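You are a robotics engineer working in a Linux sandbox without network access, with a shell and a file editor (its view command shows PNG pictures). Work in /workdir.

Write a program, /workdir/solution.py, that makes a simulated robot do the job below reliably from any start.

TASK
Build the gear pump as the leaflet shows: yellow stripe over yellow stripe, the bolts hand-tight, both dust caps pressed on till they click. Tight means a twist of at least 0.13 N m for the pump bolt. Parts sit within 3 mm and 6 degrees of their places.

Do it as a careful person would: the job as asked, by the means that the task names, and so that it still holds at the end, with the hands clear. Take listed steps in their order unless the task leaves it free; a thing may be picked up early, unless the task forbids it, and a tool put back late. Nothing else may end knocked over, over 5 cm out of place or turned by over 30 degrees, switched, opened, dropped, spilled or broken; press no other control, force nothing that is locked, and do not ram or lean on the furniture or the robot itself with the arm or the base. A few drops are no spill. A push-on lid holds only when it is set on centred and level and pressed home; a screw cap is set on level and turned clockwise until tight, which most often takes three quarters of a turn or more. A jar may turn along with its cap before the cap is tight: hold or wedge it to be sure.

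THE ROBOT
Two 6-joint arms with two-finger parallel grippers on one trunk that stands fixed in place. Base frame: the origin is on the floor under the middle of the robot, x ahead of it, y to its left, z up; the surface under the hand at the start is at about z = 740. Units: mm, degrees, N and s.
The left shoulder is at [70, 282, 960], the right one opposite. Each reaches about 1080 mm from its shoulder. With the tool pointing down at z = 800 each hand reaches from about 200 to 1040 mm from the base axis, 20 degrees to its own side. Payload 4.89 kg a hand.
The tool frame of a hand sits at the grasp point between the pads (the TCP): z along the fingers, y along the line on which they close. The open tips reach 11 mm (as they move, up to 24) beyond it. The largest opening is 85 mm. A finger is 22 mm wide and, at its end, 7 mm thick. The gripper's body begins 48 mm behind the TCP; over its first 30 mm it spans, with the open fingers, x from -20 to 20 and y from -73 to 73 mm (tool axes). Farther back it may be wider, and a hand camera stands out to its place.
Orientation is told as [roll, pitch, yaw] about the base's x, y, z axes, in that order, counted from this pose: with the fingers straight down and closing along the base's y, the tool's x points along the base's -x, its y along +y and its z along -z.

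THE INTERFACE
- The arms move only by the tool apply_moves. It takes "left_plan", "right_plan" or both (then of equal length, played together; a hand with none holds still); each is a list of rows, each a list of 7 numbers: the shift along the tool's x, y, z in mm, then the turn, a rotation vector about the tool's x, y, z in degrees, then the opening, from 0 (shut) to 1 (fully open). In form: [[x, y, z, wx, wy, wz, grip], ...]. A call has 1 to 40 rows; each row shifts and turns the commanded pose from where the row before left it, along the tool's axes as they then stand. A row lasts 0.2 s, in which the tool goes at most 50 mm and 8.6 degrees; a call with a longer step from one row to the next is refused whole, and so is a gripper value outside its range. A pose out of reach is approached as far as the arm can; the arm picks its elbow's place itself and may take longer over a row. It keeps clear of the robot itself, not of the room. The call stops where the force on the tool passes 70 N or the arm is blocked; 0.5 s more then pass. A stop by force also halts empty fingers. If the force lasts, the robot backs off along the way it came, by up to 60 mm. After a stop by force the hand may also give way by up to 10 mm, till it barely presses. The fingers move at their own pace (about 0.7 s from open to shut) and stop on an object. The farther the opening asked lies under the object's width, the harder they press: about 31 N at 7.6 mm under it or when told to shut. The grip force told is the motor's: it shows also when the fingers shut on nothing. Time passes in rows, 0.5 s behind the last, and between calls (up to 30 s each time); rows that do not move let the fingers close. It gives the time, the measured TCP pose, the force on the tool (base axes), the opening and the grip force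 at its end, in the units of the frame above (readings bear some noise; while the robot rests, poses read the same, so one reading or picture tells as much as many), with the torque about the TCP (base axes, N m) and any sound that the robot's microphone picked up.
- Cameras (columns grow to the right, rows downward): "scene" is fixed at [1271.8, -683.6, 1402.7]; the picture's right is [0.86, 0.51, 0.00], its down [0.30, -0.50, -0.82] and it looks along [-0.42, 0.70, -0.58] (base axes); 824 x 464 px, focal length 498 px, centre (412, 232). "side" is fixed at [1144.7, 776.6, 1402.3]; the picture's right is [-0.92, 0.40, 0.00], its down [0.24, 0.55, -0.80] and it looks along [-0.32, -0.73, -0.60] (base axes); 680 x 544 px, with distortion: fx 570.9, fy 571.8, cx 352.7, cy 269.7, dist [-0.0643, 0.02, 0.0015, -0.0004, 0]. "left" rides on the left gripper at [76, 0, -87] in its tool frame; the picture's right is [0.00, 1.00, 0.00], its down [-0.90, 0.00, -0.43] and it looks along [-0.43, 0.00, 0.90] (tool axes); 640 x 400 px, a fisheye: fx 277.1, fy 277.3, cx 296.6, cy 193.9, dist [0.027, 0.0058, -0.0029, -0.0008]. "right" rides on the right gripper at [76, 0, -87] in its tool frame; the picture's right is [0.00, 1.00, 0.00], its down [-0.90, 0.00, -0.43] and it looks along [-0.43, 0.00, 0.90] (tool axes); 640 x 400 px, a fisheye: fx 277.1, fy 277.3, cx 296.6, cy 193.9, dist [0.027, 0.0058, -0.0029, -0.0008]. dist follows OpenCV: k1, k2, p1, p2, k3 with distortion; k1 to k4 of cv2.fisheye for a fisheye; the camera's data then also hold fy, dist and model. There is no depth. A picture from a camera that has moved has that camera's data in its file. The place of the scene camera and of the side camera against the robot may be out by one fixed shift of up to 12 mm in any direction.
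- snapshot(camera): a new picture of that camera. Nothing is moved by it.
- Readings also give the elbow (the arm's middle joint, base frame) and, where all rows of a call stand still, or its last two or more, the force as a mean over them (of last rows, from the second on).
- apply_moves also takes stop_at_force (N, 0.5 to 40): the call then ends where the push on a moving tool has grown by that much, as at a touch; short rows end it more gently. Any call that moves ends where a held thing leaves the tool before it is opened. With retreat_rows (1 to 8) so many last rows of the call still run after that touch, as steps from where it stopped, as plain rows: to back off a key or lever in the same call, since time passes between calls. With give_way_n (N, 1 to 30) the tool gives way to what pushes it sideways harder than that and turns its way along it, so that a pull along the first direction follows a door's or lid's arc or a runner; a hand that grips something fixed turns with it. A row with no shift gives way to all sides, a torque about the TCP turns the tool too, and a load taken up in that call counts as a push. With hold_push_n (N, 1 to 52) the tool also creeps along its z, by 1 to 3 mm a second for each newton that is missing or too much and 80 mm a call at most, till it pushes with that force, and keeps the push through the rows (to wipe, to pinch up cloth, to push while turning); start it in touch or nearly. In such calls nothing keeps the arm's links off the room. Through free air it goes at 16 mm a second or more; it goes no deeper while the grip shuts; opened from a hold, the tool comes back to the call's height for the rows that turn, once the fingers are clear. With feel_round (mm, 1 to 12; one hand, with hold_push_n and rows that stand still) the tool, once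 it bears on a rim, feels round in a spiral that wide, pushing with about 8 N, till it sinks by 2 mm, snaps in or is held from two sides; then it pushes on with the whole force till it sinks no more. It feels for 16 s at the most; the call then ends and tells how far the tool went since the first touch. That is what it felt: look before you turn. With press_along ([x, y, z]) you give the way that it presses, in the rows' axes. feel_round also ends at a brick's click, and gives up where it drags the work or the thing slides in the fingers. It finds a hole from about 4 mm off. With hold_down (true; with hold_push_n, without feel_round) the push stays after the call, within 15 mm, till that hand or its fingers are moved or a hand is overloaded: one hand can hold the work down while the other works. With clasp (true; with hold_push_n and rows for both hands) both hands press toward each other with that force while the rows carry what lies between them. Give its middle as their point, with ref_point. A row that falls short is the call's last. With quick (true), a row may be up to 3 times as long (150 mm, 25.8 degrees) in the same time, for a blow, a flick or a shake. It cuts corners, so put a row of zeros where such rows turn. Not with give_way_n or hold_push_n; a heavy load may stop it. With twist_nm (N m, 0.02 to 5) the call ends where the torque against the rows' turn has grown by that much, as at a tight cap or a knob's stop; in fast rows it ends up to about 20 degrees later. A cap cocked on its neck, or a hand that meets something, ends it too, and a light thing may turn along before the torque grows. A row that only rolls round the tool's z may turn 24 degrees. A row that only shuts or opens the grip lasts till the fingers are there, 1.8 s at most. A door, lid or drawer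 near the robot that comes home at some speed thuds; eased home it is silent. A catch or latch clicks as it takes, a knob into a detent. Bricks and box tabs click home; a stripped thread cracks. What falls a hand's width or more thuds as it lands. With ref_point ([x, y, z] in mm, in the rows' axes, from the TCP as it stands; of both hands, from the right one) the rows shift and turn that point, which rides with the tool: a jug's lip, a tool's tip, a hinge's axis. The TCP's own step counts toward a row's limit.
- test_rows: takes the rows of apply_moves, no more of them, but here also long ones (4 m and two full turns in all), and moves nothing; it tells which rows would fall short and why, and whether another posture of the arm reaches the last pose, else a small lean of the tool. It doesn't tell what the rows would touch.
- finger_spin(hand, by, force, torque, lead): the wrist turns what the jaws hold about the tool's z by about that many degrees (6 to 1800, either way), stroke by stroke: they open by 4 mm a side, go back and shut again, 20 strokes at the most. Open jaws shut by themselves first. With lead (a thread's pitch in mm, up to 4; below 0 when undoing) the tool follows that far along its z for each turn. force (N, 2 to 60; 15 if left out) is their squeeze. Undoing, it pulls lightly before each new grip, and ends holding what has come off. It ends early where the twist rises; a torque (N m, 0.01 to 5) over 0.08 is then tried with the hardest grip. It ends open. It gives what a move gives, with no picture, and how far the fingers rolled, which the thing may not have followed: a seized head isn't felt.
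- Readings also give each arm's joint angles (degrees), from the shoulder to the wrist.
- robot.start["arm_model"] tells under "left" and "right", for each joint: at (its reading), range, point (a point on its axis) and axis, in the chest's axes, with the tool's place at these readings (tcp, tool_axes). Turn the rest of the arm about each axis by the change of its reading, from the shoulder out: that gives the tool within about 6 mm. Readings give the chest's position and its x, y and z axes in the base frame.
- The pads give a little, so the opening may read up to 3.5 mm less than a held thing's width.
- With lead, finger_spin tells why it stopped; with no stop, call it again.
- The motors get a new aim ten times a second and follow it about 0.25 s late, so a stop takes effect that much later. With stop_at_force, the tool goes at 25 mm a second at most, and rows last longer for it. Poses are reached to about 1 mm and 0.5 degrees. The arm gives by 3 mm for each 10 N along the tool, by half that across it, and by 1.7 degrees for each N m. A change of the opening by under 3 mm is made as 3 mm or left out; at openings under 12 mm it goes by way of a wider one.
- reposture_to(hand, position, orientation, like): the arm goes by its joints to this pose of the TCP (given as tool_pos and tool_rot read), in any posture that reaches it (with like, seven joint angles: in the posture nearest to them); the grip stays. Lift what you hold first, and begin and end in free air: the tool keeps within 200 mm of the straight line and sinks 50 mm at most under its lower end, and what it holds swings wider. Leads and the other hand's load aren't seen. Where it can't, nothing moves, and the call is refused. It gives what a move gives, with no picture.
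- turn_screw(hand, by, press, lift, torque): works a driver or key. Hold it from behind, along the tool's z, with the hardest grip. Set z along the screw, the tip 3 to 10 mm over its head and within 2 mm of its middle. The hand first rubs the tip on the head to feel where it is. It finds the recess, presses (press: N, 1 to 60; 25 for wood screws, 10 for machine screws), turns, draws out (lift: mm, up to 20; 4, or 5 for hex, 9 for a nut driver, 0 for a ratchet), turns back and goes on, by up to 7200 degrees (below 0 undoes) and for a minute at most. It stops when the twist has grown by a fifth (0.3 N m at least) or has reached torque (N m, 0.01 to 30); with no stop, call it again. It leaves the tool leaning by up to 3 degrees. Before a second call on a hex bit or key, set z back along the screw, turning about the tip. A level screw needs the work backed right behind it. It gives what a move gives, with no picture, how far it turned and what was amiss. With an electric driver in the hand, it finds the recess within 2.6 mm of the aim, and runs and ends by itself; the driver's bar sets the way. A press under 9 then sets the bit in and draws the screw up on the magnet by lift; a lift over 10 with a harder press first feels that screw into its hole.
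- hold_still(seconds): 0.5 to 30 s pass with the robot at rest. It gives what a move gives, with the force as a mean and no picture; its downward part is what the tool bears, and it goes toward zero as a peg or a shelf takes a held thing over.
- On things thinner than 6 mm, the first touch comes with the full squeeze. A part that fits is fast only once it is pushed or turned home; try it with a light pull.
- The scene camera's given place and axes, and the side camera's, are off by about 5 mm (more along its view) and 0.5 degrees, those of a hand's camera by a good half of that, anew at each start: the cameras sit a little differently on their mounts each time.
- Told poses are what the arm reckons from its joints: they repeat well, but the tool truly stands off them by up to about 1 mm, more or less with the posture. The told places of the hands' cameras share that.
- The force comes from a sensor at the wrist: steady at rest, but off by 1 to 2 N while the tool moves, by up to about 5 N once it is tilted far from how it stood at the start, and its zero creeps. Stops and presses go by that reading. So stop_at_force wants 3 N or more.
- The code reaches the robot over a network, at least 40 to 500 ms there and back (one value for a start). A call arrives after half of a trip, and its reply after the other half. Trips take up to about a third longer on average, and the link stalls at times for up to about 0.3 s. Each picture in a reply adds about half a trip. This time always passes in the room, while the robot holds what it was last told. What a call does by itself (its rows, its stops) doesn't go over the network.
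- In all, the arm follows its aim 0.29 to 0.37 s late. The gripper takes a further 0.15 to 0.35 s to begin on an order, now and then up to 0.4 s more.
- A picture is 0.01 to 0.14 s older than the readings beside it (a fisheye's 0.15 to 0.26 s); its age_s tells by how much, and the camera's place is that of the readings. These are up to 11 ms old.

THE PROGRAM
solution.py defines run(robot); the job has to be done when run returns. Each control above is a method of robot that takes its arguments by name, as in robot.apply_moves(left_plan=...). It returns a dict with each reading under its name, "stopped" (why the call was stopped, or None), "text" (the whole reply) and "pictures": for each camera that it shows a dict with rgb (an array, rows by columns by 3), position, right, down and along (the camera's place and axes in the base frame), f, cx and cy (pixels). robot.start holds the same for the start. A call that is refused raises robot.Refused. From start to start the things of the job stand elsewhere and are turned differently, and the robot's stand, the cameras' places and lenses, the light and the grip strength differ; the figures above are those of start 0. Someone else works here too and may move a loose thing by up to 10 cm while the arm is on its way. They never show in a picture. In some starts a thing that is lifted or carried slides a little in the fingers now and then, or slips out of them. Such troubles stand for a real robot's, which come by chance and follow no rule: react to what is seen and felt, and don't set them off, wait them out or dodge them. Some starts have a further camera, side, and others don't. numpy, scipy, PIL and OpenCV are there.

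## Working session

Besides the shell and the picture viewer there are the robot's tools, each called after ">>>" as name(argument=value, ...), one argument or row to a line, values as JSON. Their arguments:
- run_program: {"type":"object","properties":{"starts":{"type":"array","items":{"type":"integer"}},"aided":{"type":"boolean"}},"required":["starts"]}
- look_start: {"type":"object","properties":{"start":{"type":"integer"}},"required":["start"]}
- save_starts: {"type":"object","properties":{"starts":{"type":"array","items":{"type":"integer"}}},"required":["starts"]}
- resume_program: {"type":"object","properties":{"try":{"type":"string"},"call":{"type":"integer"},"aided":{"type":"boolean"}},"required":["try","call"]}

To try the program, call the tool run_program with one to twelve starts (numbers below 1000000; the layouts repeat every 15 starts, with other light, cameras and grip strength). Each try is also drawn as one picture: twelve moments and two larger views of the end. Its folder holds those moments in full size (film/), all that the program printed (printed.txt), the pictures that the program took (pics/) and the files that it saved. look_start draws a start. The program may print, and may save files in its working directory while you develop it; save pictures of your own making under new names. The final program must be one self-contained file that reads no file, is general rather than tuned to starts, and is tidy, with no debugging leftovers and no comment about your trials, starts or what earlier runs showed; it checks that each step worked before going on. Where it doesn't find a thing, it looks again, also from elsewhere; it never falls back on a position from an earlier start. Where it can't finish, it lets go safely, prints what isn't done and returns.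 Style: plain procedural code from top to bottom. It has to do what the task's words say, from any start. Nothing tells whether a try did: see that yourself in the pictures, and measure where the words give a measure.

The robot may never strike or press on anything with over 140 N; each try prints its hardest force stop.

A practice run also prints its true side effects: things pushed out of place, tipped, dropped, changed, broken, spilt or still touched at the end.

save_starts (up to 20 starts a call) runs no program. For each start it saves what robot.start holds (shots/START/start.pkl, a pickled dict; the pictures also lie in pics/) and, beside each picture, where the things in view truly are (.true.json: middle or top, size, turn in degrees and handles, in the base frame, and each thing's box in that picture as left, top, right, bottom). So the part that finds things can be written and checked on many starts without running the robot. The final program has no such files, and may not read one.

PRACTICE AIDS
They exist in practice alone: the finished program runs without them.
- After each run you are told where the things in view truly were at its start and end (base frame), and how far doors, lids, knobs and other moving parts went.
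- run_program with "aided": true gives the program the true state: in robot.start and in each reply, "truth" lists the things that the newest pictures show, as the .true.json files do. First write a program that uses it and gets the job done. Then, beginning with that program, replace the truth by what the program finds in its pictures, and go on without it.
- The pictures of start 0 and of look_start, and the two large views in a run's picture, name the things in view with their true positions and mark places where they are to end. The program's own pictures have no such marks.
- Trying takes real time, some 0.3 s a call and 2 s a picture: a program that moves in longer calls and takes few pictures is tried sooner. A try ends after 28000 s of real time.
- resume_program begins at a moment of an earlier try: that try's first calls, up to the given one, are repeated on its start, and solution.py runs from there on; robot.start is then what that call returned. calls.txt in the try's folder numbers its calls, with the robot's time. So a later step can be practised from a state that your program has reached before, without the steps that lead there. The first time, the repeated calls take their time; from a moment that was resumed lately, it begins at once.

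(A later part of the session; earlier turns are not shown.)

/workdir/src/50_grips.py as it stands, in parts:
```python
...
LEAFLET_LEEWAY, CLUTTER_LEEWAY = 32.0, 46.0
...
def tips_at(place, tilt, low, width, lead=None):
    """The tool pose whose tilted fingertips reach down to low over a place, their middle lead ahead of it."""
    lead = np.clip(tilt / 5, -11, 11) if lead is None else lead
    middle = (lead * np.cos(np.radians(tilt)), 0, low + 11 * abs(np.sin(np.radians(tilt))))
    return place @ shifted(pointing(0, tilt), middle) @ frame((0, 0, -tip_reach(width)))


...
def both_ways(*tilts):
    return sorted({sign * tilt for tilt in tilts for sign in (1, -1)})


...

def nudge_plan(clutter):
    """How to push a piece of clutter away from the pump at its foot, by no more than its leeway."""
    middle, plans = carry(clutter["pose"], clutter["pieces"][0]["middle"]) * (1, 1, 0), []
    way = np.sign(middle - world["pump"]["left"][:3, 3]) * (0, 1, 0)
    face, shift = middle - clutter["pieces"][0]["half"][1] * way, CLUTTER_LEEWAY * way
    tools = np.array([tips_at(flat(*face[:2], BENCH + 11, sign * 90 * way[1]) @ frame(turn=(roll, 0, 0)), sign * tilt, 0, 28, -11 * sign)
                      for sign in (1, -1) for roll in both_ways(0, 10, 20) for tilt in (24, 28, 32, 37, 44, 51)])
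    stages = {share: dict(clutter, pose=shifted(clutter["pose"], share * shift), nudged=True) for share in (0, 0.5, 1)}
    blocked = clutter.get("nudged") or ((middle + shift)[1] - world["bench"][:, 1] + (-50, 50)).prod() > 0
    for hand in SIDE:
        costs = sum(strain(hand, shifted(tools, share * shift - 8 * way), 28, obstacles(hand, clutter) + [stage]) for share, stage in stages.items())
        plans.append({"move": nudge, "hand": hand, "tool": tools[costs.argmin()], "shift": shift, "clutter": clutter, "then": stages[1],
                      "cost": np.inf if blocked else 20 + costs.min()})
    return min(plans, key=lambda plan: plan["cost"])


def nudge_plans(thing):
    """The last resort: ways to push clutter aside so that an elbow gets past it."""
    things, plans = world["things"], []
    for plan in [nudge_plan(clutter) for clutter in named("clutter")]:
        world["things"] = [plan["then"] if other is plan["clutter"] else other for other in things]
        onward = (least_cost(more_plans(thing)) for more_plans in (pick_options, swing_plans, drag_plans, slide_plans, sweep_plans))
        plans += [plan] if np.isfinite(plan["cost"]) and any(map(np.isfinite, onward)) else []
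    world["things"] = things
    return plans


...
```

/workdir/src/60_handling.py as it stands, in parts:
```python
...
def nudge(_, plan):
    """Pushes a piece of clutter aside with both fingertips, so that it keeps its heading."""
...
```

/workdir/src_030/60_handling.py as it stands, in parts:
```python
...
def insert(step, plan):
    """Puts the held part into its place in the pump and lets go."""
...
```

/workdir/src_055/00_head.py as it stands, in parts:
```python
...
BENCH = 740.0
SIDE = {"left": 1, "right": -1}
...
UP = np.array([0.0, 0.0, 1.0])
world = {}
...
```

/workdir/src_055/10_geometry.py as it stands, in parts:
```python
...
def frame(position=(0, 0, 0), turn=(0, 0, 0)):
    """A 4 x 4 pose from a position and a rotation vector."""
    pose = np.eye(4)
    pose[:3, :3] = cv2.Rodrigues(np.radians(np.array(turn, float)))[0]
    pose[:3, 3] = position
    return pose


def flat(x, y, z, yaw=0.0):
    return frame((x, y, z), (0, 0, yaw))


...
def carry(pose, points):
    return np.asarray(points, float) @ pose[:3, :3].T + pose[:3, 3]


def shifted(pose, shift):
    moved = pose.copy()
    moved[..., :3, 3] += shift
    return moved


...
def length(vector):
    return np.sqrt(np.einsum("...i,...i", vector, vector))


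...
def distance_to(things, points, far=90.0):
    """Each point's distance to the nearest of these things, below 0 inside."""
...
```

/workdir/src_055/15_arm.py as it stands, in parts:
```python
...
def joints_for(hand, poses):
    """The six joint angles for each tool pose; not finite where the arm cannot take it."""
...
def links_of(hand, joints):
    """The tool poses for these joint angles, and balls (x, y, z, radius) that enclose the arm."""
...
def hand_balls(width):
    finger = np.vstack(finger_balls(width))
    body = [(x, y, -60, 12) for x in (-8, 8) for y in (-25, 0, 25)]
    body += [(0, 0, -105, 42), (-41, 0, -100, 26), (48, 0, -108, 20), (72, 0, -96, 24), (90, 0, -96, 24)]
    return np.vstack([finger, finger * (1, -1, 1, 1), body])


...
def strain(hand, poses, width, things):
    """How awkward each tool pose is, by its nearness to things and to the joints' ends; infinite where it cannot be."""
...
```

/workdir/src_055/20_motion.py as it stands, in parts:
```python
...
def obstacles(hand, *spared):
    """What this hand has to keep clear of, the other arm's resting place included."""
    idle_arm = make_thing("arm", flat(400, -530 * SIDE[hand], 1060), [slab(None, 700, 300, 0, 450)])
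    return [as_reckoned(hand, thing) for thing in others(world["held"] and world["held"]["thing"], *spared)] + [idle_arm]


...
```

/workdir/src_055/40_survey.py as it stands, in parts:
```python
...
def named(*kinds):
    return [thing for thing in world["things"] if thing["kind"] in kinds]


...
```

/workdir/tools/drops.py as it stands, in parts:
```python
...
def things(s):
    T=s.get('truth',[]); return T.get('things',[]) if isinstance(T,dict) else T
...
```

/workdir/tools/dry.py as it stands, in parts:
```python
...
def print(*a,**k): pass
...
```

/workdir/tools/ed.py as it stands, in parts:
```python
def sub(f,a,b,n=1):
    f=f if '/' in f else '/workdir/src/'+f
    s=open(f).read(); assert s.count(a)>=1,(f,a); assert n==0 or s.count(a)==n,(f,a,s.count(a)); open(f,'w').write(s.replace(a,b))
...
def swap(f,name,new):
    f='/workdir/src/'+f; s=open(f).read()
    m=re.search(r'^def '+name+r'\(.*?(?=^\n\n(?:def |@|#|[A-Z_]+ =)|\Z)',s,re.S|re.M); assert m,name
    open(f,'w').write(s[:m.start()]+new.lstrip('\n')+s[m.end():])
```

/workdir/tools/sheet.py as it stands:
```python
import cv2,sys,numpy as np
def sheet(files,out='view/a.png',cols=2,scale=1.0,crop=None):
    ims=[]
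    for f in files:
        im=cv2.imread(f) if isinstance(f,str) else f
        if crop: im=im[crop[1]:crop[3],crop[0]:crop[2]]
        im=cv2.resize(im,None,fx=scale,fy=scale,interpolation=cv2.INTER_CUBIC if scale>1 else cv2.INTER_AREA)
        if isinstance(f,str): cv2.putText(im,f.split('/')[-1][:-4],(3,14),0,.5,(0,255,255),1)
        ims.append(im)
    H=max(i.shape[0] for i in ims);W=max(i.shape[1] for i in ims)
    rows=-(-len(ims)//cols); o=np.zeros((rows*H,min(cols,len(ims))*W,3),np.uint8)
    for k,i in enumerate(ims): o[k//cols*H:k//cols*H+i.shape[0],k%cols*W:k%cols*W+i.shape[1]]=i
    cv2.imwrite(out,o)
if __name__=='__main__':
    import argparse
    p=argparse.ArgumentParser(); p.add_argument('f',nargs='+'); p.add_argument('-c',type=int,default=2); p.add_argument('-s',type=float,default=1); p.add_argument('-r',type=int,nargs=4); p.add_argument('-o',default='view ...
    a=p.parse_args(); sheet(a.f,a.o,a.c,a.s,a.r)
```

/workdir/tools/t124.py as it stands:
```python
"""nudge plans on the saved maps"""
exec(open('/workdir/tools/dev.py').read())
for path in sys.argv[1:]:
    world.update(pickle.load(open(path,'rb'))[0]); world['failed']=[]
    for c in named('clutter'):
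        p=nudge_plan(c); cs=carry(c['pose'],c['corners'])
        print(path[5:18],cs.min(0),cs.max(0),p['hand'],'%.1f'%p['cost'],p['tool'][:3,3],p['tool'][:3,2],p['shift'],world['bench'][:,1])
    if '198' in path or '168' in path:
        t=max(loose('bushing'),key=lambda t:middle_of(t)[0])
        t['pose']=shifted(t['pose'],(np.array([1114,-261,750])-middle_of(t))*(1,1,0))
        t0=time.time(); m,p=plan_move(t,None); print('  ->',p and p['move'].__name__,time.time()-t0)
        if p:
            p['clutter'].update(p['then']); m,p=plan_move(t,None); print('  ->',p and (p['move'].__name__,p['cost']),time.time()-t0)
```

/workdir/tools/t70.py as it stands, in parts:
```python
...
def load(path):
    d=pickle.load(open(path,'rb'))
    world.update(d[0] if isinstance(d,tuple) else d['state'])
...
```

>>> run_program(
  starts=[213,204,203,210],
  aided=true,
)

```text
start 213: the program ran to its end; ended at 465 s after 180 calls; force stops 0; side effects: none; picture: runs/056_start213/film.png
truly, at the start (base frame, mm): bronze bushing middle [852.0, -271.0, 750.0], turned 69.0 degrees; bronze bushing middle [1103.0, -200.0, 750.0], turned 123.0 degrees; bronze bushing middle [804.0, -29.0, 750.0], turned -103.0 degrees; bronze bushing middle [676.0, -105.0, 750.0], turned 165.0 degrees; dowel pin middle [750.0, -81.0, 799.0], turned 90.0 degrees; dowel pin middle [750.0, -41.0, 799.0], turned 90.0 degrees; drive gear middle [896.0, -51.0, 790.0], turned 72.0 degrees; idler gear middle [750.0, -131.0, 813.0], turned 90.0 degrees; wear plate middle [838.0, -186.0, 753.0], turned 96.0 degrees; gear housing middle [1035.0, 166.0, 751.0], turned 63.0 degrees; pump cover middle [970.0, 506.0, 761.0], turned -46.0 degrees; blue dust cap middle [836.0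, 273.0, 749.0], turned 51.0 degrees; red dust cap middle [720.0, 290.0, 749.0], turned 103.0 degrees; pump bolt middle [750.0, 123.0, 747.0], turned -165.0 degrees; pump bolt middle [769.0, 208.0, 747.0], turned 71.0 degrees; pump bolt middle [724.0, 30.0, 747.0], turned -93.0 degrees
truly, at the end (base frame, mm): bronze bushing middle [852.0, -271.0, 750.0], turned 69.0 degrees; bronze bushing middle [1103.0, -200.0, 750.0], turned 123.0 degrees; bronze bushing middle [804.0, -29.0, 750.0], turned -103.0 degrees; bronze bushing middle [676.0, -105.0, 750.0], turned 165.0 degrees; dowel pin middle [750.0, -81.0, 799.0], turned 90.0 degrees; dowel pin middle [750.0, -41.0, 799.0], turned 90.0 degrees; drive gear middle [896.0, -51.0, 790.0], turned 72.0 degrees; idler gear middle [750.0, -131.0, 813.0], turned 90.0 degrees; wear plate middle [838.0, -186.0, 753.0], turned 96.0 degrees; gear housing middle [1035.0, 166.0, 751.0], turned 63.0 degrees; pump cover middle [970.0, 506.0, 761.0], turned -46.0 degrees; blue dust cap middle [836.0, 273.0, 749.0], turned 51.0 degrees; red dust cap middle [720.0, 290.0, 749.0], turned 103.0 degrees; pump bolt middle [750.0, 123.0, 747.0], turned -165.0 degrees; pump bolt middle [738.0, 204.0, 747.0], turned 73.0 degrees; pump bolt middle [724.0, 30.0, 747.0], turned -93.0 degrees
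Stopped: dev stop
Not done: bushing, bushing, dowel, dowel, wear plate, idler gear, drive gear, housing, bushing, bushing, cover, bolt, bolt, bolt, bolt, red cap, blue cap

start 204: the program ran to its end; ended at 322 s after 146 calls; force stops 0; side effects: none; picture: runs/056_start204/film.png
truly, at the start (base frame, mm): bronze bushing middle [844.0, -91.0, 750.0], turned -172.0 degrees; bronze bushing middle [983.0, -18.0, 750.0], turned 48.0 degrees; bronze bushing middle [599.0, -189.0, 750.0], turned -130.0 degrees; bronze bushing middle [908.0, -103.0, 750.0], turned 59.0 degrees; dowel pin middle [750.0, -131.0, 799.0], turned 90.0 degrees; dowel pin middle [750.0, -91.0, 799.0], turned 90.0 degrees; drive gear middle [851.0, -337.0, 790.0], turned 85.0 degrees; idler gear middle [750.0, -181.0, 813.0], turned 90.0 degrees; wear plate middle [836.0, -232.0, 753.0], turned 94.0 degrees; gear housing middle [986.0, 205.0, 751.0], turned 129.0 degrees; pump cover middle [868.0, 247.0, 761.0], turned -80.0 degrees; blue dust cap middle [699.0, 167.0, 749.0], turned 44.0 degrees; red dust cap middle [707.0, 255.0, 749.0], turned 23.0 degrees; pump bolt middle [878.0, 350.0, 747.0], turned 96.0 degrees; pump bolt middle [681.0, 354.0, 747.0], turned 122.0 degrees; pump bolt middle [994.0, 418.0, 747.0], turned 51.0 degrees
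truly, at the end (base frame, mm): bronze bushing middle [844.0, -91.0, 750.0], turned -172.0 degrees; bronze bushing middle [983.0, -18.0, 750.0], turned 48.0 degrees; bronze bushing middle [599.0, -189.0, 750.0], turned -130.0 degrees; bronze bushing middle [908.0, -103.0, 750.0], turned 59.0 degrees; dowel pin middle [750.0, -131.0, 799.0], turned 90.0 degrees; dowel pin middle [750.0, -91.0, 799.0], turned 90.0 degrees; drive gear middle [851.0, -337.0, 790.0], turned 85.0 degrees; idler gear middle [750.0, -181.0, 813.0], turned 90.0 degrees; wear plate middle [836.0, -232.0, 753.0], turned 94.0 degrees; gear housing middle [986.0, 205.0, 751.0], turned 129.0 degrees; pump cover middle [868.0, 247.0, 761.0], turned -80.0 degrees; blue dust cap middle [699.0, 167.0, 749.0], turned 44.0 degrees; red dust cap middle [707.0, 255.0, 749.0], turned 23.0 degrees; pump bolt middle [878.0, 350.0, 747.0], turned 96.0 degrees; pump bolt middle [681.0, 354.0, 747.0], turned 122.0 degrees; pump bolt middle [994.0, 418.0, 747.0], turned 51.0 degrees
Stopped: dev stop
Not done: bushing, bushing, dowel, dowel, wear plate, idler gear, drive gear, housing, bushing, bushing, cover, bolt, bolt, bolt, bolt, red cap, blue cap

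start 203: the program ran to its end; ended at 388 s after 161 calls; force stops 0; side effects: none; picture: runs/056_start203/film.png
truly, at the start (base frame, mm): bronze bushing middle [791.0, -153.0, 750.0], turned 46.0 degrees; bronze bushing middle [689.0, -204.0, 750.0], turned -35.0 degrees; bronze bushing middle [1005.0, -158.0, 750.0], turned -70.0 degrees; bronze bushing middle [604.0, -339.0, 750.0], turned -23.0 degrees; dowel pin middle [750.0, -281.0, 799.0], turned 90.0 degrees; dowel pin middle [750.0, -241.0, 799.0], turned 90.0 degrees; drive gear middle [894.0, -250.0, 790.0], turned -96.0 degrees; idler gear middle [750.0, -331.0, 813.0], turned 90.0 degrees; wear plate middle [838.0, -390.0, 753.0], turned 90.0 degrees; gear housing middle [1008.0, -71.0, 751.0], turned 153.0 degrees; pump cover middle [806.0, 303.0, 761.0], turned 132.0 degrees; blue dust cap middle [879.0, 49.0, 749.0], turned 152.0 degrees; red dust cap middle [719.0, 215.0, 749.0], turned -154.0 degrees; pump bolt middle [768.0, -102.0, 747.0], turned -95.0 degrees; pump bolt middle [876.0, 104.0, 747.0], turned 60.0 degrees; pump bolt middle [705.0, 30.0, 747.0], turned 152.0 degrees
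truly, at the end (base frame, mm): bronze bushing middle [791.0, -153.0, 750.0], turned 46.0 degrees; bronze bushing middle [689.0, -204.0, 750.0], turned -35.0 degrees; bronze bushing middle [1005.0, -158.0, 750.0], turned -70.0 degrees; bronze bushing middle [604.0, -339.0, 750.0], turned -23.0 degrees; dowel pin middle [750.0, -281.0, 799.0], turned 90.0 degrees; dowel pin middle [750.0, -241.0, 799.0], turned 90.0 degrees; drive gear middle [894.0, -250.0, 790.0], turned -96.0 degrees; idler gear middle [750.0, -331.0, 813.0], turned 90.0 degrees; wear plate middle [838.0, -390.0, 753.0], turned 90.0 degrees; gear housing middle [621.0, -449.0, 751.0], turned -61.0 degrees; pump cover middle [806.0, 303.0, 761.0], turned 132.0 degrees; blue dust cap middle [879.0, 49.0, 749.0], turned 152.0 degrees; red dust cap middle [719.0, 215.0, 749.0], turned -154.0 degrees; pump bolt middle [768.0, -102.0, 747.0], turned -95.0 degrees; pump bolt middle [876.0, 104.0, 747.0], turned 60.0 degrees; pump bolt middle [705.0, 30.0, 747.0], turned 152.0 degrees
Stopped: dev stop
Not done: bushing, bushing, dowel, dowel, wear plate, idler gear, drive gear, housing, bushing, bushing, cover, bolt, bolt, bolt, bolt, red cap, blue cap

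start 210: the program ran to its end; ended at 255 s after 129 calls; force stops 0; side effects: none; picture: runs/056_start210/film.png
truly, at the start (base frame, mm): bronze bushing middle [739.0, -76.0, 750.0], turned -115.0 degrees; bronze bushing middle [863.0, -404.0, 750.0], turned 4.0 degrees; bronze bushing middle [977.0, -184.0, 750.0], turned 53.0 degrees; bronze bushing middle [686.0, -258.0, 750.0], turned 57.0 degrees; dowel pin middle [750.0, -181.0, 799.0], turned 90.0 degrees; dowel pin middle [750.0, -141.0, 799.0], turned 90.0 degrees; drive gear middle [740.0, 52.0, 790.0], turned 132.0 degrees; idler gear middle [750.0, -231.0, 813.0], turned 90.0 degrees; wear plate middle [841.0, -287.0, 753.0], turned 89.0 degrees; gear housing middle [950.0, 172.0, 751.0], turned 123.0 degrees; pump cover middle [940.0, 342.0, 761.0], turned 95.0 degrees; blue dust cap middle [628.0, 307.0, 749.0], turned -109.0 degrees; red dust cap middle [758.0, -11.0, 749.0], turned -148.0 degrees; pump bolt middle [680.0, 208.0, 747.0], turned -177.0 degrees; pump bolt middle [852.0, 315.0, 747.0], turned -1.0 degrees; pump bolt middle [971.0, 54.0, 747.0], turned -9.0 degrees
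truly, at the end (base frame, mm): bronze bushing middle [739.0, -76.0, 750.0], turned -115.0 degrees; bronze bushing middle [863.0, -404.0, 750.0], turned 4.0 degrees; bronze bushing middle [977.0, -184.0, 750.0], turned 53.0 degrees; bronze bushing middle [686.0, -258.0, 750.0], turned 57.0 degrees; dowel pin middle [750.0, -181.0, 799.0], turned 90.0 degrees; dowel pin middle [750.0, -141.0, 799.0], turned 90.0 degrees; drive gear middle [740.0, 52.0, 790.0], turned 132.0 degrees; idler gear middle [750.0, -231.0, 813.0], turned 90.0 degrees; wear plate middle [841.0, -287.0, 753.0], turned 89.0 degrees; gear housing middle [950.0, 172.0, 751.0], turned 123.0 degrees; pump cover middle [940.0, 342.0, 761.0], turned 95.0 degrees; blue dust cap middle [628.0, 307.0, 749.0], turned -109.0 degrees; red dust cap middle [758.0, -11.0, 749.0], turned -148.0 degrees; pump bolt middle [680.0, 208.0, 747.0], turned -177.0 degrees; pump bolt middle [852.0, 315.0, 747.0], turned -1.0 degrees; pump bolt middle [971.0, 54.0, 747.0], turned -9.0 degrees
Stopped: dev stop
Not done: bushing, bushing, dowel, dowel, wear plate, idler gear, drive gear, housing, bushing, bushing, cover, bolt, bolt, bolt, bolt, red cap, blue cap
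```

```bash
cd /workdir; for s in 213 204 203 210; do echo == $s; grep -E "plan|nudge|TROUBLE|!!|clutter" runs/056_start$s/log.txt | cut -c1-190; done; ls runs/056_start213/pics | tail -8
```

```text
== 213
 105    200   map clutter [ 491.  -456.   864.5] 0 0.00
 105    200   map clutter [497.  674.  864.5] 0 0.00
 106    216   plan bolt [769.08 208.52 747.78] lying sweep left tilt 8 cost 11.6  [-40.     0.03   0.  ]
 132    299   plan bolt [759.77 206.07 747.78] lying sweep left tilt 8 cost 10.2  [-70.     0.05   0.  ]
 158    386   forced nudge right 21.48394975556844 [ 499.7  -373.04  774.9 ] [-0.27 -0.6  -0.75]
 164    421    nudged, left -1.6 [ 0.9  0.9 -0.7]
 168    431   forced nudge left 22.08840676097059 [501.48 542.19 776.42] [-0.15  0.53 -0.84]
 174    454    nudged, left -0.6 [-0.1 -0.4  1. ]
 179    464   TROUBLE dev stop @ build>do_step>checkpoint
== 204
 104    190   map clutter [ 492.  -516.   864.5] 0 0.00
 104    190   map clutter [496.  622.  864.5] 0 0.00
 123    242   forced nudge right 21.31354326517811 [ 500.41 -423.72  774.11] [-0.25 -0.69 -0.68]
 129    277    nudged, left 1.4 [-0.1  2.6  0.1]
 133    286   forced nudge left 26.0370873666419 [496.   494.37 777.  ] [ 0.    0.41 -0.91]
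 139    310    nudged, left -0.2 [-0.5 -1.3  1.2]
 145    321   TROUBLE dev stop @ build>do_step>checkpoint
== 203
 104    184   map clutter [ 505.  -689.   864.5] 0 0.00
 104    184   map clutter [494.  458.  864.5] 0 0.00
 105    200   plan housing [1007.84  -71.89  751.  ] upright drag right tilt 25 cost 7.8  [-15.   -25.98   0.  ]
 133    293   plan housing [992.7  -95.49 751.  ] upright fetch right tilt 30 cost 6.5 upright [ 620. -450.  740.]
 149    342   forced nudge left inf [ 513.89 -576.37  775.43] [-0.31 -0.41 -0.86]
 149    342   forced nudge left 22.121121310384137 [502.7  339.04 774.9 ] [-0.27  0.6  -0.75]
 155    368    !! {'the left forearm leant on something, up to 20 N': ''}
 155    375    nudged, left -0.7 [ 1.1 -3.3 -2.4]
 156    375    !! {'the left forearm leant on something, up to 6 N': ''}
 160    387   TROUBLE dev stop @ build>do_step>checkpoint
== 210
 105    168   map clutter [ 492.  -574.   864.5] 0 0.00
 105    168   map clutter [494.  569.  864.5] 0 0.00
 106    183   forced nudge right 21.5419605318787 [ 500.41 -471.72  774.11] [-0.25 -0.69 -0.68]
 112    216    nudged, left -0.7 [-0.8  4.2  1. ]
 116    224   forced nudge left 30.212618150915702 [494.   444.37 777.  ] [ 0.    0.41 -0.91]
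 123    244    nudged, left -0.1 [ 0.4 -1.1  1.6]
 128    254   TROUBLE dev stop @ build>do_step>checkpoint
196_right.json
196_right.png
203_right.json
203_right.png
207_left.json
207_left.png
214_left.json
214_left.png
```

```bash
cd /workdir && python - <<'EOF'
import cv2,glob,numpy as np
rows=[]
for s,n in ((213,4),(204,4),(210,4),(203,2)):
    f=sorted(glob.glob('runs/056_start%d/pics/*_[lr]*.png'%s))[-n:]
    ims=[cv2.resize(cv2.imread(p),(400,250)) for p in f]
    while len(ims)<4: ims.append(ims[0]*0)
    rows.append(np.hstack(ims))
cv2.imwrite('view/nudge.png',np.vstack(rows))
EOF
ls runs/056_start203/film; tail -12 runs/056_start203/calls.txt
```

```text
00_0s.png
01_19s.png
02_38s.png
03_57s.png
04_73s.png
05_101s.png
06_138s.png
07_162s.png
08_200s.png
09_260s.png
10_333s.png
11_388s.png
150 352.2 s apply_moves
151 353.2 s apply_moves
152 354.4 s hold_still
153 354.7 s snapshot
154 367.7 s apply_moves
155 374.8 s apply_moves
156 377.8 s apply_moves
157 384.5 s apply_moves
158 385.8 s hold_still
159 385.9 s snapshot
160 387.1 s apply_moves
161 388.2 s apply_moves
```

View /workdir/view/nudge.png

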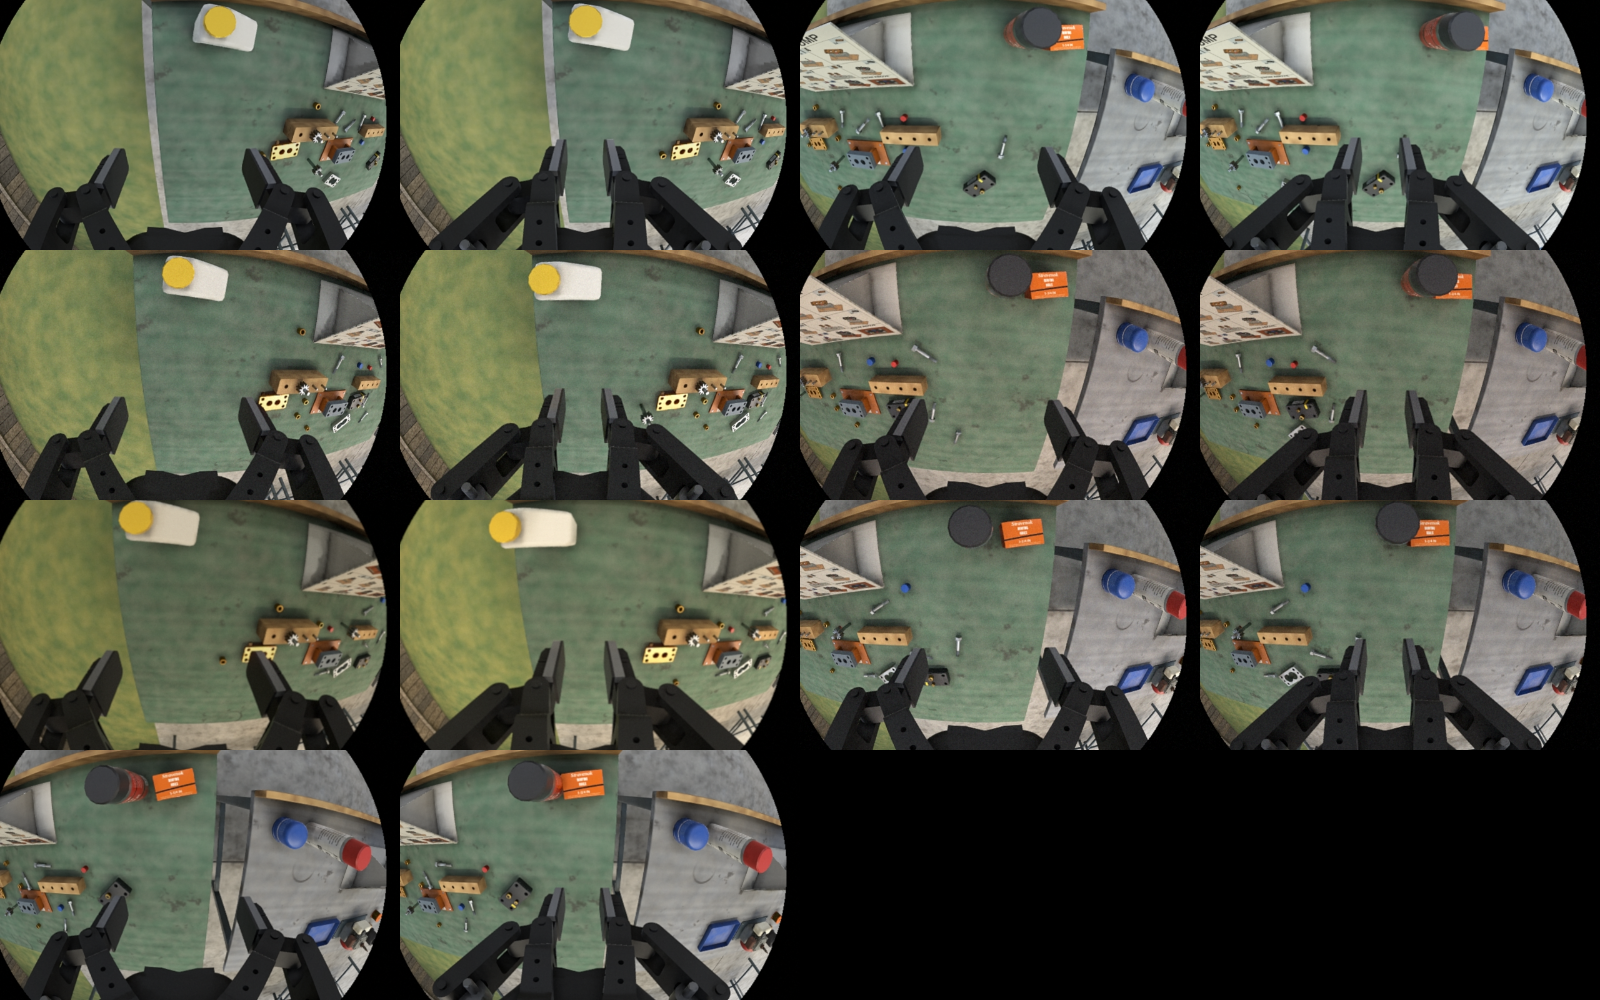

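View /workdir/runs/056_start203/film.png

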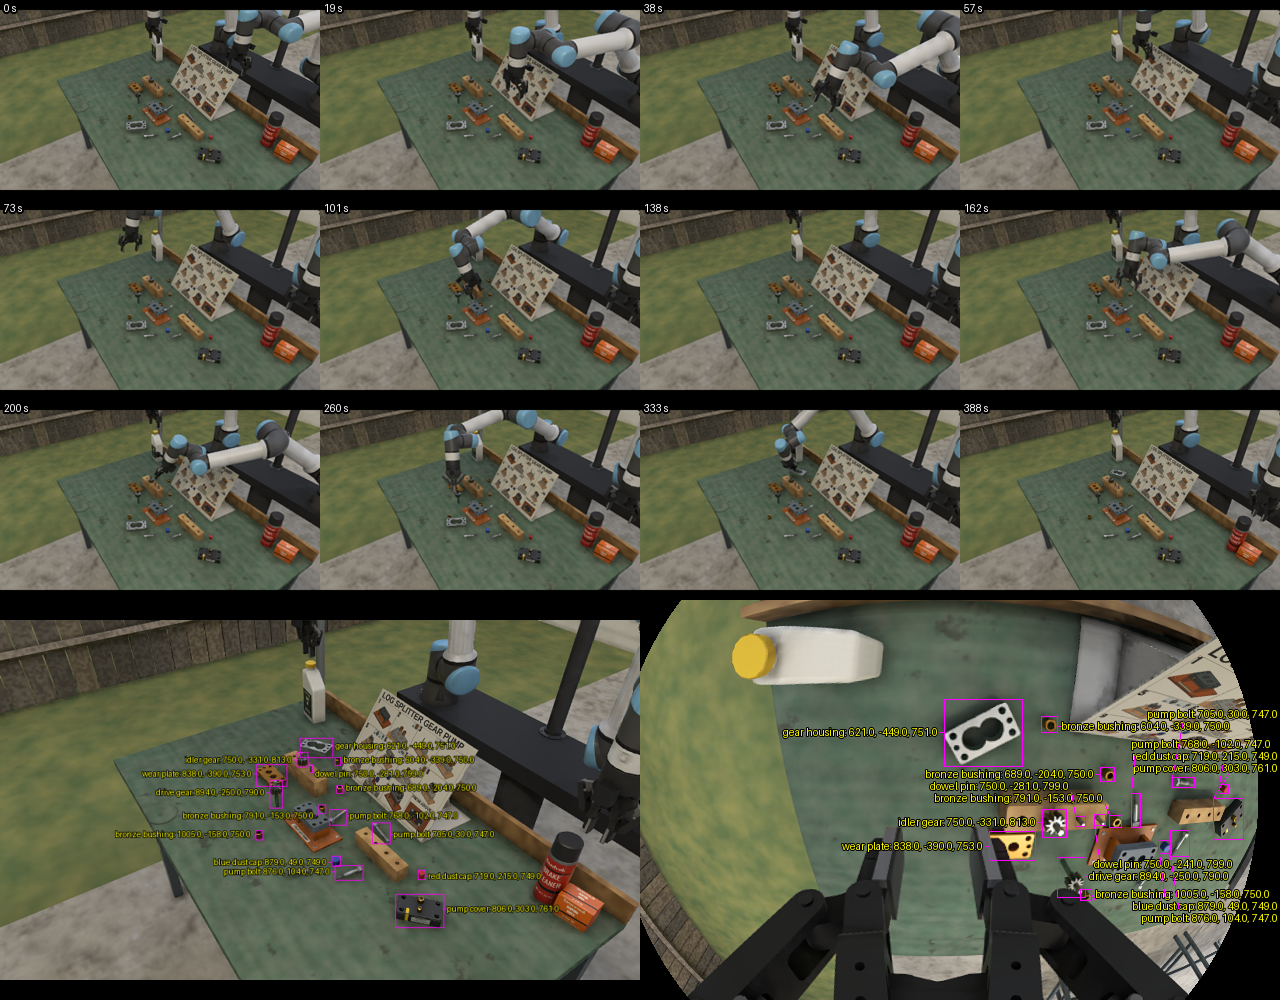

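```bash
cd /workdir && cat > tools/t126.py <<'EOF'
exec(open('/workdir/tools/dev.py').read())
for s in (203,213,204,210):
    world.update(pickle.load(open('runs/056_start%d/wmap.pkl'%s,'rb'))[0]); world['failed']=[]
    for c in named('clutter'):
        p=nudge_plan(c)
        if np.isinf(p['cost']): continue
        hand=p['hand']
        for share in (0,.5,1):
            tool=shifted(p['tool'],share*p['shift']); j=joints_for(hand,tool[None]); arm=links_of(hand,j)[1][0]
            fore=arm[14:30]; things=obstacles(hand,c)+[dict(c,pose=shifted(c['pose'],share*p['shift']))]
            d=[(distance_to([t],fore[:,:3],110.0)-fore[:,3]).min() for t in things]; k=int(np.argmin(d))
            hb=hand_balls(28); hp=carry(tool,hb[:,:3]); self_=(length(fore[:,None,:3]-hp)-fore[:,None,3]-hb[:,3]).min()
            print(s,hand,share,j[0].round(),'forearm:',things[k]['kind'],'%.1f'%d[k],'self %.1f'%self_,'end',fore[-1,:3].round())
EOF
python tools/t126.py; grep -l "leant" runs/05[124]_*/log.txt
```

```text
203 left 0 [ 10.  32. 113. 118. 123. 101.] forearm: clutter -1.8 self 36.4 end [509. 333. 993.]
203 left 0.5 [  8.  31. 115. 121. 124.  99.] forearm: clutter -0.9 self 35.6 end [502. 354. 991.]
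203 left 1 [  5.  31. 116. 123. 125.  96.] forearm: clutter -0.0 self 35.1 end [494. 374. 988.]
213 right 0 [  7.  31. 116. 122. 125.  97.] forearm: clutter 6.7 self 35.3 end [ 495. -363.  989.]
213 right 0.5 [  4.  30. 117. 125. 126.  95.] forearm: clutter 8.5 self 35.0 end [ 488. -383.  987.]
213 right 1 [  1.  30. 119. 128. 127.  92.] forearm: clutter 10.7 self 34.9 end [ 481. -403.  984.]
213 left 0 [-16.  28. 128. 156. 123.  72.] forearm: clutter 2.6 self 46.5 end [411. 511. 969.]
213 left 0.5 [-18.  28. 128. 158. 123.  68.] forearm: clutter 10.3 self 46.7 end [406. 527. 966.]
213 left 1 [-21.  29. 128. 160. 123.  65.] forearm: clutter 17.7 self 47.0 end [402. 544. 963.]
204 right 0 [  3.  32. 119. 128. 133. -86.] forearm: clutter 11.9 self 14.6 end [ 481. -388.  968.]
204 right 0.5 [  1.  32. 120. 131. 134. -89.] forearm: clutter 14.7 self 18.4 end [ 473. -407.  964.]
204 right 1 [ -2.  32. 121. 135. 135. -92.] forearm: clutter 17.6 self 22.8 end [ 466. -426.  960.]
204 left 0 [-15.  23. 135. 164. 113.  74.] forearm: clutter 16.4 self 63.4 end [371. 494. 978.]
204 left 0.5 [-18.  24. 135. 166. 113.  71.] forearm: clutter 23.0 self 64.1 end [366. 511. 975.]
204 left 1 [-21.  24. 134. 168. 112.  67.] forearm: clutter 29.4 self 64.9 end [362. 527. 973.]
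210 right 0 [ -2.  32. 121. 135. 135.  87.] forearm: clutter 8.0 self 26.1 end [ 465. -427.  960.]
210 right 0.5 [ -5.  32. 122. 139. 135.  84.] forearm: clutter 12.4 self 27.1 end [ 458. -446.  955.]
210 right 1 [ -7.  33. 123. 143. 136.  80.] forearm: clutter 17.4 self 26.2 end [ 451. -464.  951.]
210 left 0 [ -8.  23. 134. 160. 114.  81.] forearm: clutter 5.2 self 61.1 end [381. 458. 983.]
210 left 0.5 [-11.  23. 134. 162. 114.  78.] forearm: clutter 12.5 self 62.7 end [375. 475. 980.]
210 left 1 [-14.  23. 135. 164. 113.  74.] forearm: clutter 19.6 self 63.3 end [370. 491. 978.]
```

```bash
cd /workdir && python - <<'EOF'
import sys; sys.path.insert(0,'tools')
from ed import *
swap('50_grips.py','nudge_plan','''def nudge_plan(clutter):
    """How to push a piece of clutter away from the pump at its foot, by no more than its leeway, with the arm well clear of its top."""
    middle, plans = carry(clutter["pose"], clutter["pieces"][0]["middle"]) * (1, 1, 0), []
    way = np.sign(middle - world["pump"]["left"][:3, 3]) * (0, 1, 0)
    face, shift = middle - clutter["pieces"][0]["half"][1] * way, CLUTTER_LEEWAY * way
    tools = np.array([tips_at(flat(*face[:2], BENCH + 11, sign * 90 * way[1]) @ frame(turn=(roll, 0, 0)), sign * tilt, 0, 28, -11 * sign)
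                      for sign in (1, -1) for roll in both_ways(0, 10, 20) for tilt in range(24, 56, 3)])
    stages = {share: [dict(clutter, pose=shifted(clutter["pose"], share * shift + margin)) for margin in (4 * way, 60 * UP - 12 * way)]
              for share in (0, 0.5, 1)}
    blocked = clutter.get("nudged") or not world["bench"][0, 1] + 50 < (middle + shift)[1] < world["bench"][1, 1] - 50
    for hand in SIDE:
        costs = sum(strain(hand, shifted(tools, share * shift), 28, obstacles(hand, clutter) + stage) for share, stage in stages.items())
        plans.append({"move": nudge, "hand": hand, "tool": tools[costs.argmin()], "shift": shift, "clutter": clutter,
                      "cost": np.inf if blocked else 20 + costs.min()})
    return min(plans, key=lambda plan: plan["cost"])
''')
sub('50_grips.py','''        world["things"] = [plan["then"] if other is plan["clutter"] else other for other in things]
''','''        world["things"] = [dict(other, pose=shifted(other["pose"], plan["shift"])) if other is plan["clutter"] else other for other in things]
''')
sub('/workdir/tools/t124.py',"p['clutter'].update(p['then'])","p['clutter'].update(pose=shifted(p['clutter']['pose'],p['shift']))")
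EOF
python tools/t126.py; python tools/t124.py runs/054_start*/wmap.pkl runs/052_start1{67,68,69,70,71,72,73}/wmap.pkl | grep -v "/ \[11"
```

```text
213 right 0 [ 12.  36. 114. 116. 138. -72.] forearm: clutter 38.0 self -7.1 end [ 499. -316.  953.]
213 right 0.5 [ 10.  36. 116. 120. 140. -75.] forearm: clutter 38.6 self -3.9 end [ 490. -337.  950.]
213 right 1 [  7.  36. 118. 125. 141. -79.] forearm: clutter 38.8 self 0.2 end [ 482. -357.  945.]
213 left 0 [-14.  29. 128. 158. 127.  73.] forearm: clutter 11.5 self 40.6 end [412. 499. 959.]
213 left 0.5 [-17.  30. 128. 161. 127.  69.] forearm: clutter 19.2 self 40.9 end [407. 516. 955.]
213 left 1 [-19.  30. 128. 163. 127.  66.] forearm: clutter 26.7 self 41.3 end [403. 533. 952.]
204 right 0 [  7.  36. 118. 126. 141. -80.] forearm: clutter 31.5 self 1.4 end [ 480. -363.  944.]
204 right 0.5 [  4.  36. 120. 130. 142. -84.] forearm: clutter 33.9 self 6.6 end [ 472. -383.  940.]
204 right 1 [  2.  36. 122. 135. 143. -88.] forearm: clutter 36.5 self 11.3 end [ 463. -402.  934.]
210 right 0 [  1.  36. 122. 136. 144. -88.] forearm: clutter 31.1 self 11.7 end [ 462. -404.  934.]
210 right 0.5 [ -1.  36. 123. 141. 144. -92.] forearm: clutter 35.5 self 14.1 end [ 454. -422.  928.]
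210 right 1 [ -4.  37. 124. 146. 145. -97.] forearm: rail 31.1 self 13.3 end [ 446. -441.  922.]
054_start191/ [ 458. -650.  740.] [ 534. -496.  989.] right 23.5 [ 504.   -470.77  772.97] [-0.22 -0.78 -0.59] [ -0. -46.  -0.] [-688.  686.]
054_start191/ [448. 464. 740.] [542. 674. 989.] left inf [486.11 444.37 775.43] [ 0.31  0.41 -0.86] [-0. 46. -0.] [-688.  686.]
054_start192/ [ 460. -650.  740.] [ 538. -496.  989.] right 26.8 [ 503.32 -472.06  775.49] [-0.13 -0.67 -0.73] [ -0. -46.  -0.] [-688.  686.]
054_start192/ [448. 464. 740.] [542. 674. 989.] left 23.6 [502.78 438.47 772.38] [-0.2   0.81 -0.55] [-0. 46. -0.] [-688.  686.]
054_start194/ [ 448. -650.  740.] [ 536. -498.  989.] right 23.6 [ 499.78 -472.47  772.38] [-0.2  -0.81 -0.55] [ -0. -46.  -0.] [-688.  686.]
054_start194/ [448. 464. 740.] [540. 674. 989.] left inf [485.11 444.37 775.43] [ 0.31  0.41 -0.86] [-0. 46. -0.] [-688.  686.]
054_start195/ [ 448. -648.  740.] [ 536. -496.  989.] right 22.9 [ 499.78 -470.47  772.38] [-0.2  -0.81 -0.55] [ -0. -46.  -0.] [-688.  686.]
054_start195/ [448. 464. 740.] [544. 672. 989.] left inf [487.11 444.37 775.43] [ 0.31  0.41 -0.86] [-0. 46. -0.] [-688.  686.]
054_start196/ [ 448. -648.  740.] [ 534. -494.  989.] right 23.3 [ 499.19 -469.13  773.5 ] [-0.23 -0.74 -0.63] [ -0. -46.  -0.] [-682.  686.]
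054_start196/ [448. 464. 740.] [540. 674. 989.] left 24.2 [502.   438.77 772.97] [-0.22  0.78 -0.59] [-0. 46. -0.] [-682.  686.]
054_start198/ [ 448. -524.  740.] [ 534. -396.  989.] right 24.0 [ 498.78 -370.47  772.38] [-0.2  -0.81 -0.55] [ -0. -46.  -0.] [-592.  788.]
054_start198/ [448. 564. 740.] [550. 784. 989.] left inf [490.11 544.37 775.43] [ 0.31  0.41 -0.86] [-0. 46. -0.] [-592.  788.]
  -> nudge 1.2007336616516113
  -> ('fetch', np.float64(9.764327340641856)) 3.310927629470825
054_start201/ [ 448. -650.  740.] [ 536. -498.  989.] right 23.6 [ 499.78 -472.47  772.38] [-0.2  -0.81 -0.55] [ -0. -46.  -0.] [-688.  686.]
054_start201/ [448. 464. 740.] [540. 674. 989.] left inf [485.11 444.37 775.43] [ 0.31  0.41 -0.86] [-0. 46. -0.] [-688.  686.]
054_start202/ [ 448. -782.  740.] [ 560. -598.  989.] left inf [ 512.89 -578.37  775.43] [-0.31 -0.41 -0.86] [ -0. -46.  -0.] [-784.  590.]
054_start202/ [448. 364. 740.] [540. 556. 989.] left 25.5 [501.78 338.47 772.38] [-0.2   0.81 -0.55] [-0. 46. -0.] [-784.  590.]
052_start168/ [ 448. -514.  740.] [ 534. -394.  989.] right 23.9 [ 498.78 -368.47  772.38] [-0.2  -0.81 -0.55] [ -0. -46.  -0.] [-586.  788.]
052_start168/ [448. 564. 740.] [542. 784. 989.] left 26.4 [499.43 541.25 776.14] [-0.14  0.59 -0.8 ] [-0. 46. -0.] [-586.  788.]
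  -> nudge 1.8134591579437256
  -> ('fetch', np.float64(9.953791065165689)) 4.016902208328247
052_start171/ [ 448. -648.  740.] [ 534. -496.  989.] right 22.9 [ 498.78 -470.47  772.38] [-0.2  -0.81 -0.55] [ -0. -46.  -0.] [-688.  686.]
052_start171/ [448. 462. 740.] [540. 674. 989.] left inf [485.11 442.37 775.43] [ 0.31  0.41 -0.86] [-0. 46. -0.] [-688.  686.]
052_start172/ [448. 364. 740.] [540. 556. 989.] left 26.4 [501.78 338.47 772.38] [-0.2   0.81 -0.55] [-0. 46. -0.] [-784.  590.]
052_start172/ [ 454. -782.  740.] [ 562. -596.  989.] left inf [ 516.89 -576.37  775.43] [-0.31 -0.41 -0.86] [ -0. -46.  -0.] [-784.  590.]
052_start173/ [ 448. -782.  740.] [ 560. -596.  989.] left inf [ 512.89 -576.37  775.43] [-0.31 -0.41 -0.86] [ -0. -46.  -0.] [-784.  590.]
052_start173/ [448. 362. 740.] [538. 556. 989.] left inf [484.11 342.37 775.43] [ 0.31  0.41 -0.86] [-0. 46. -0.] [-784.  590.]
```

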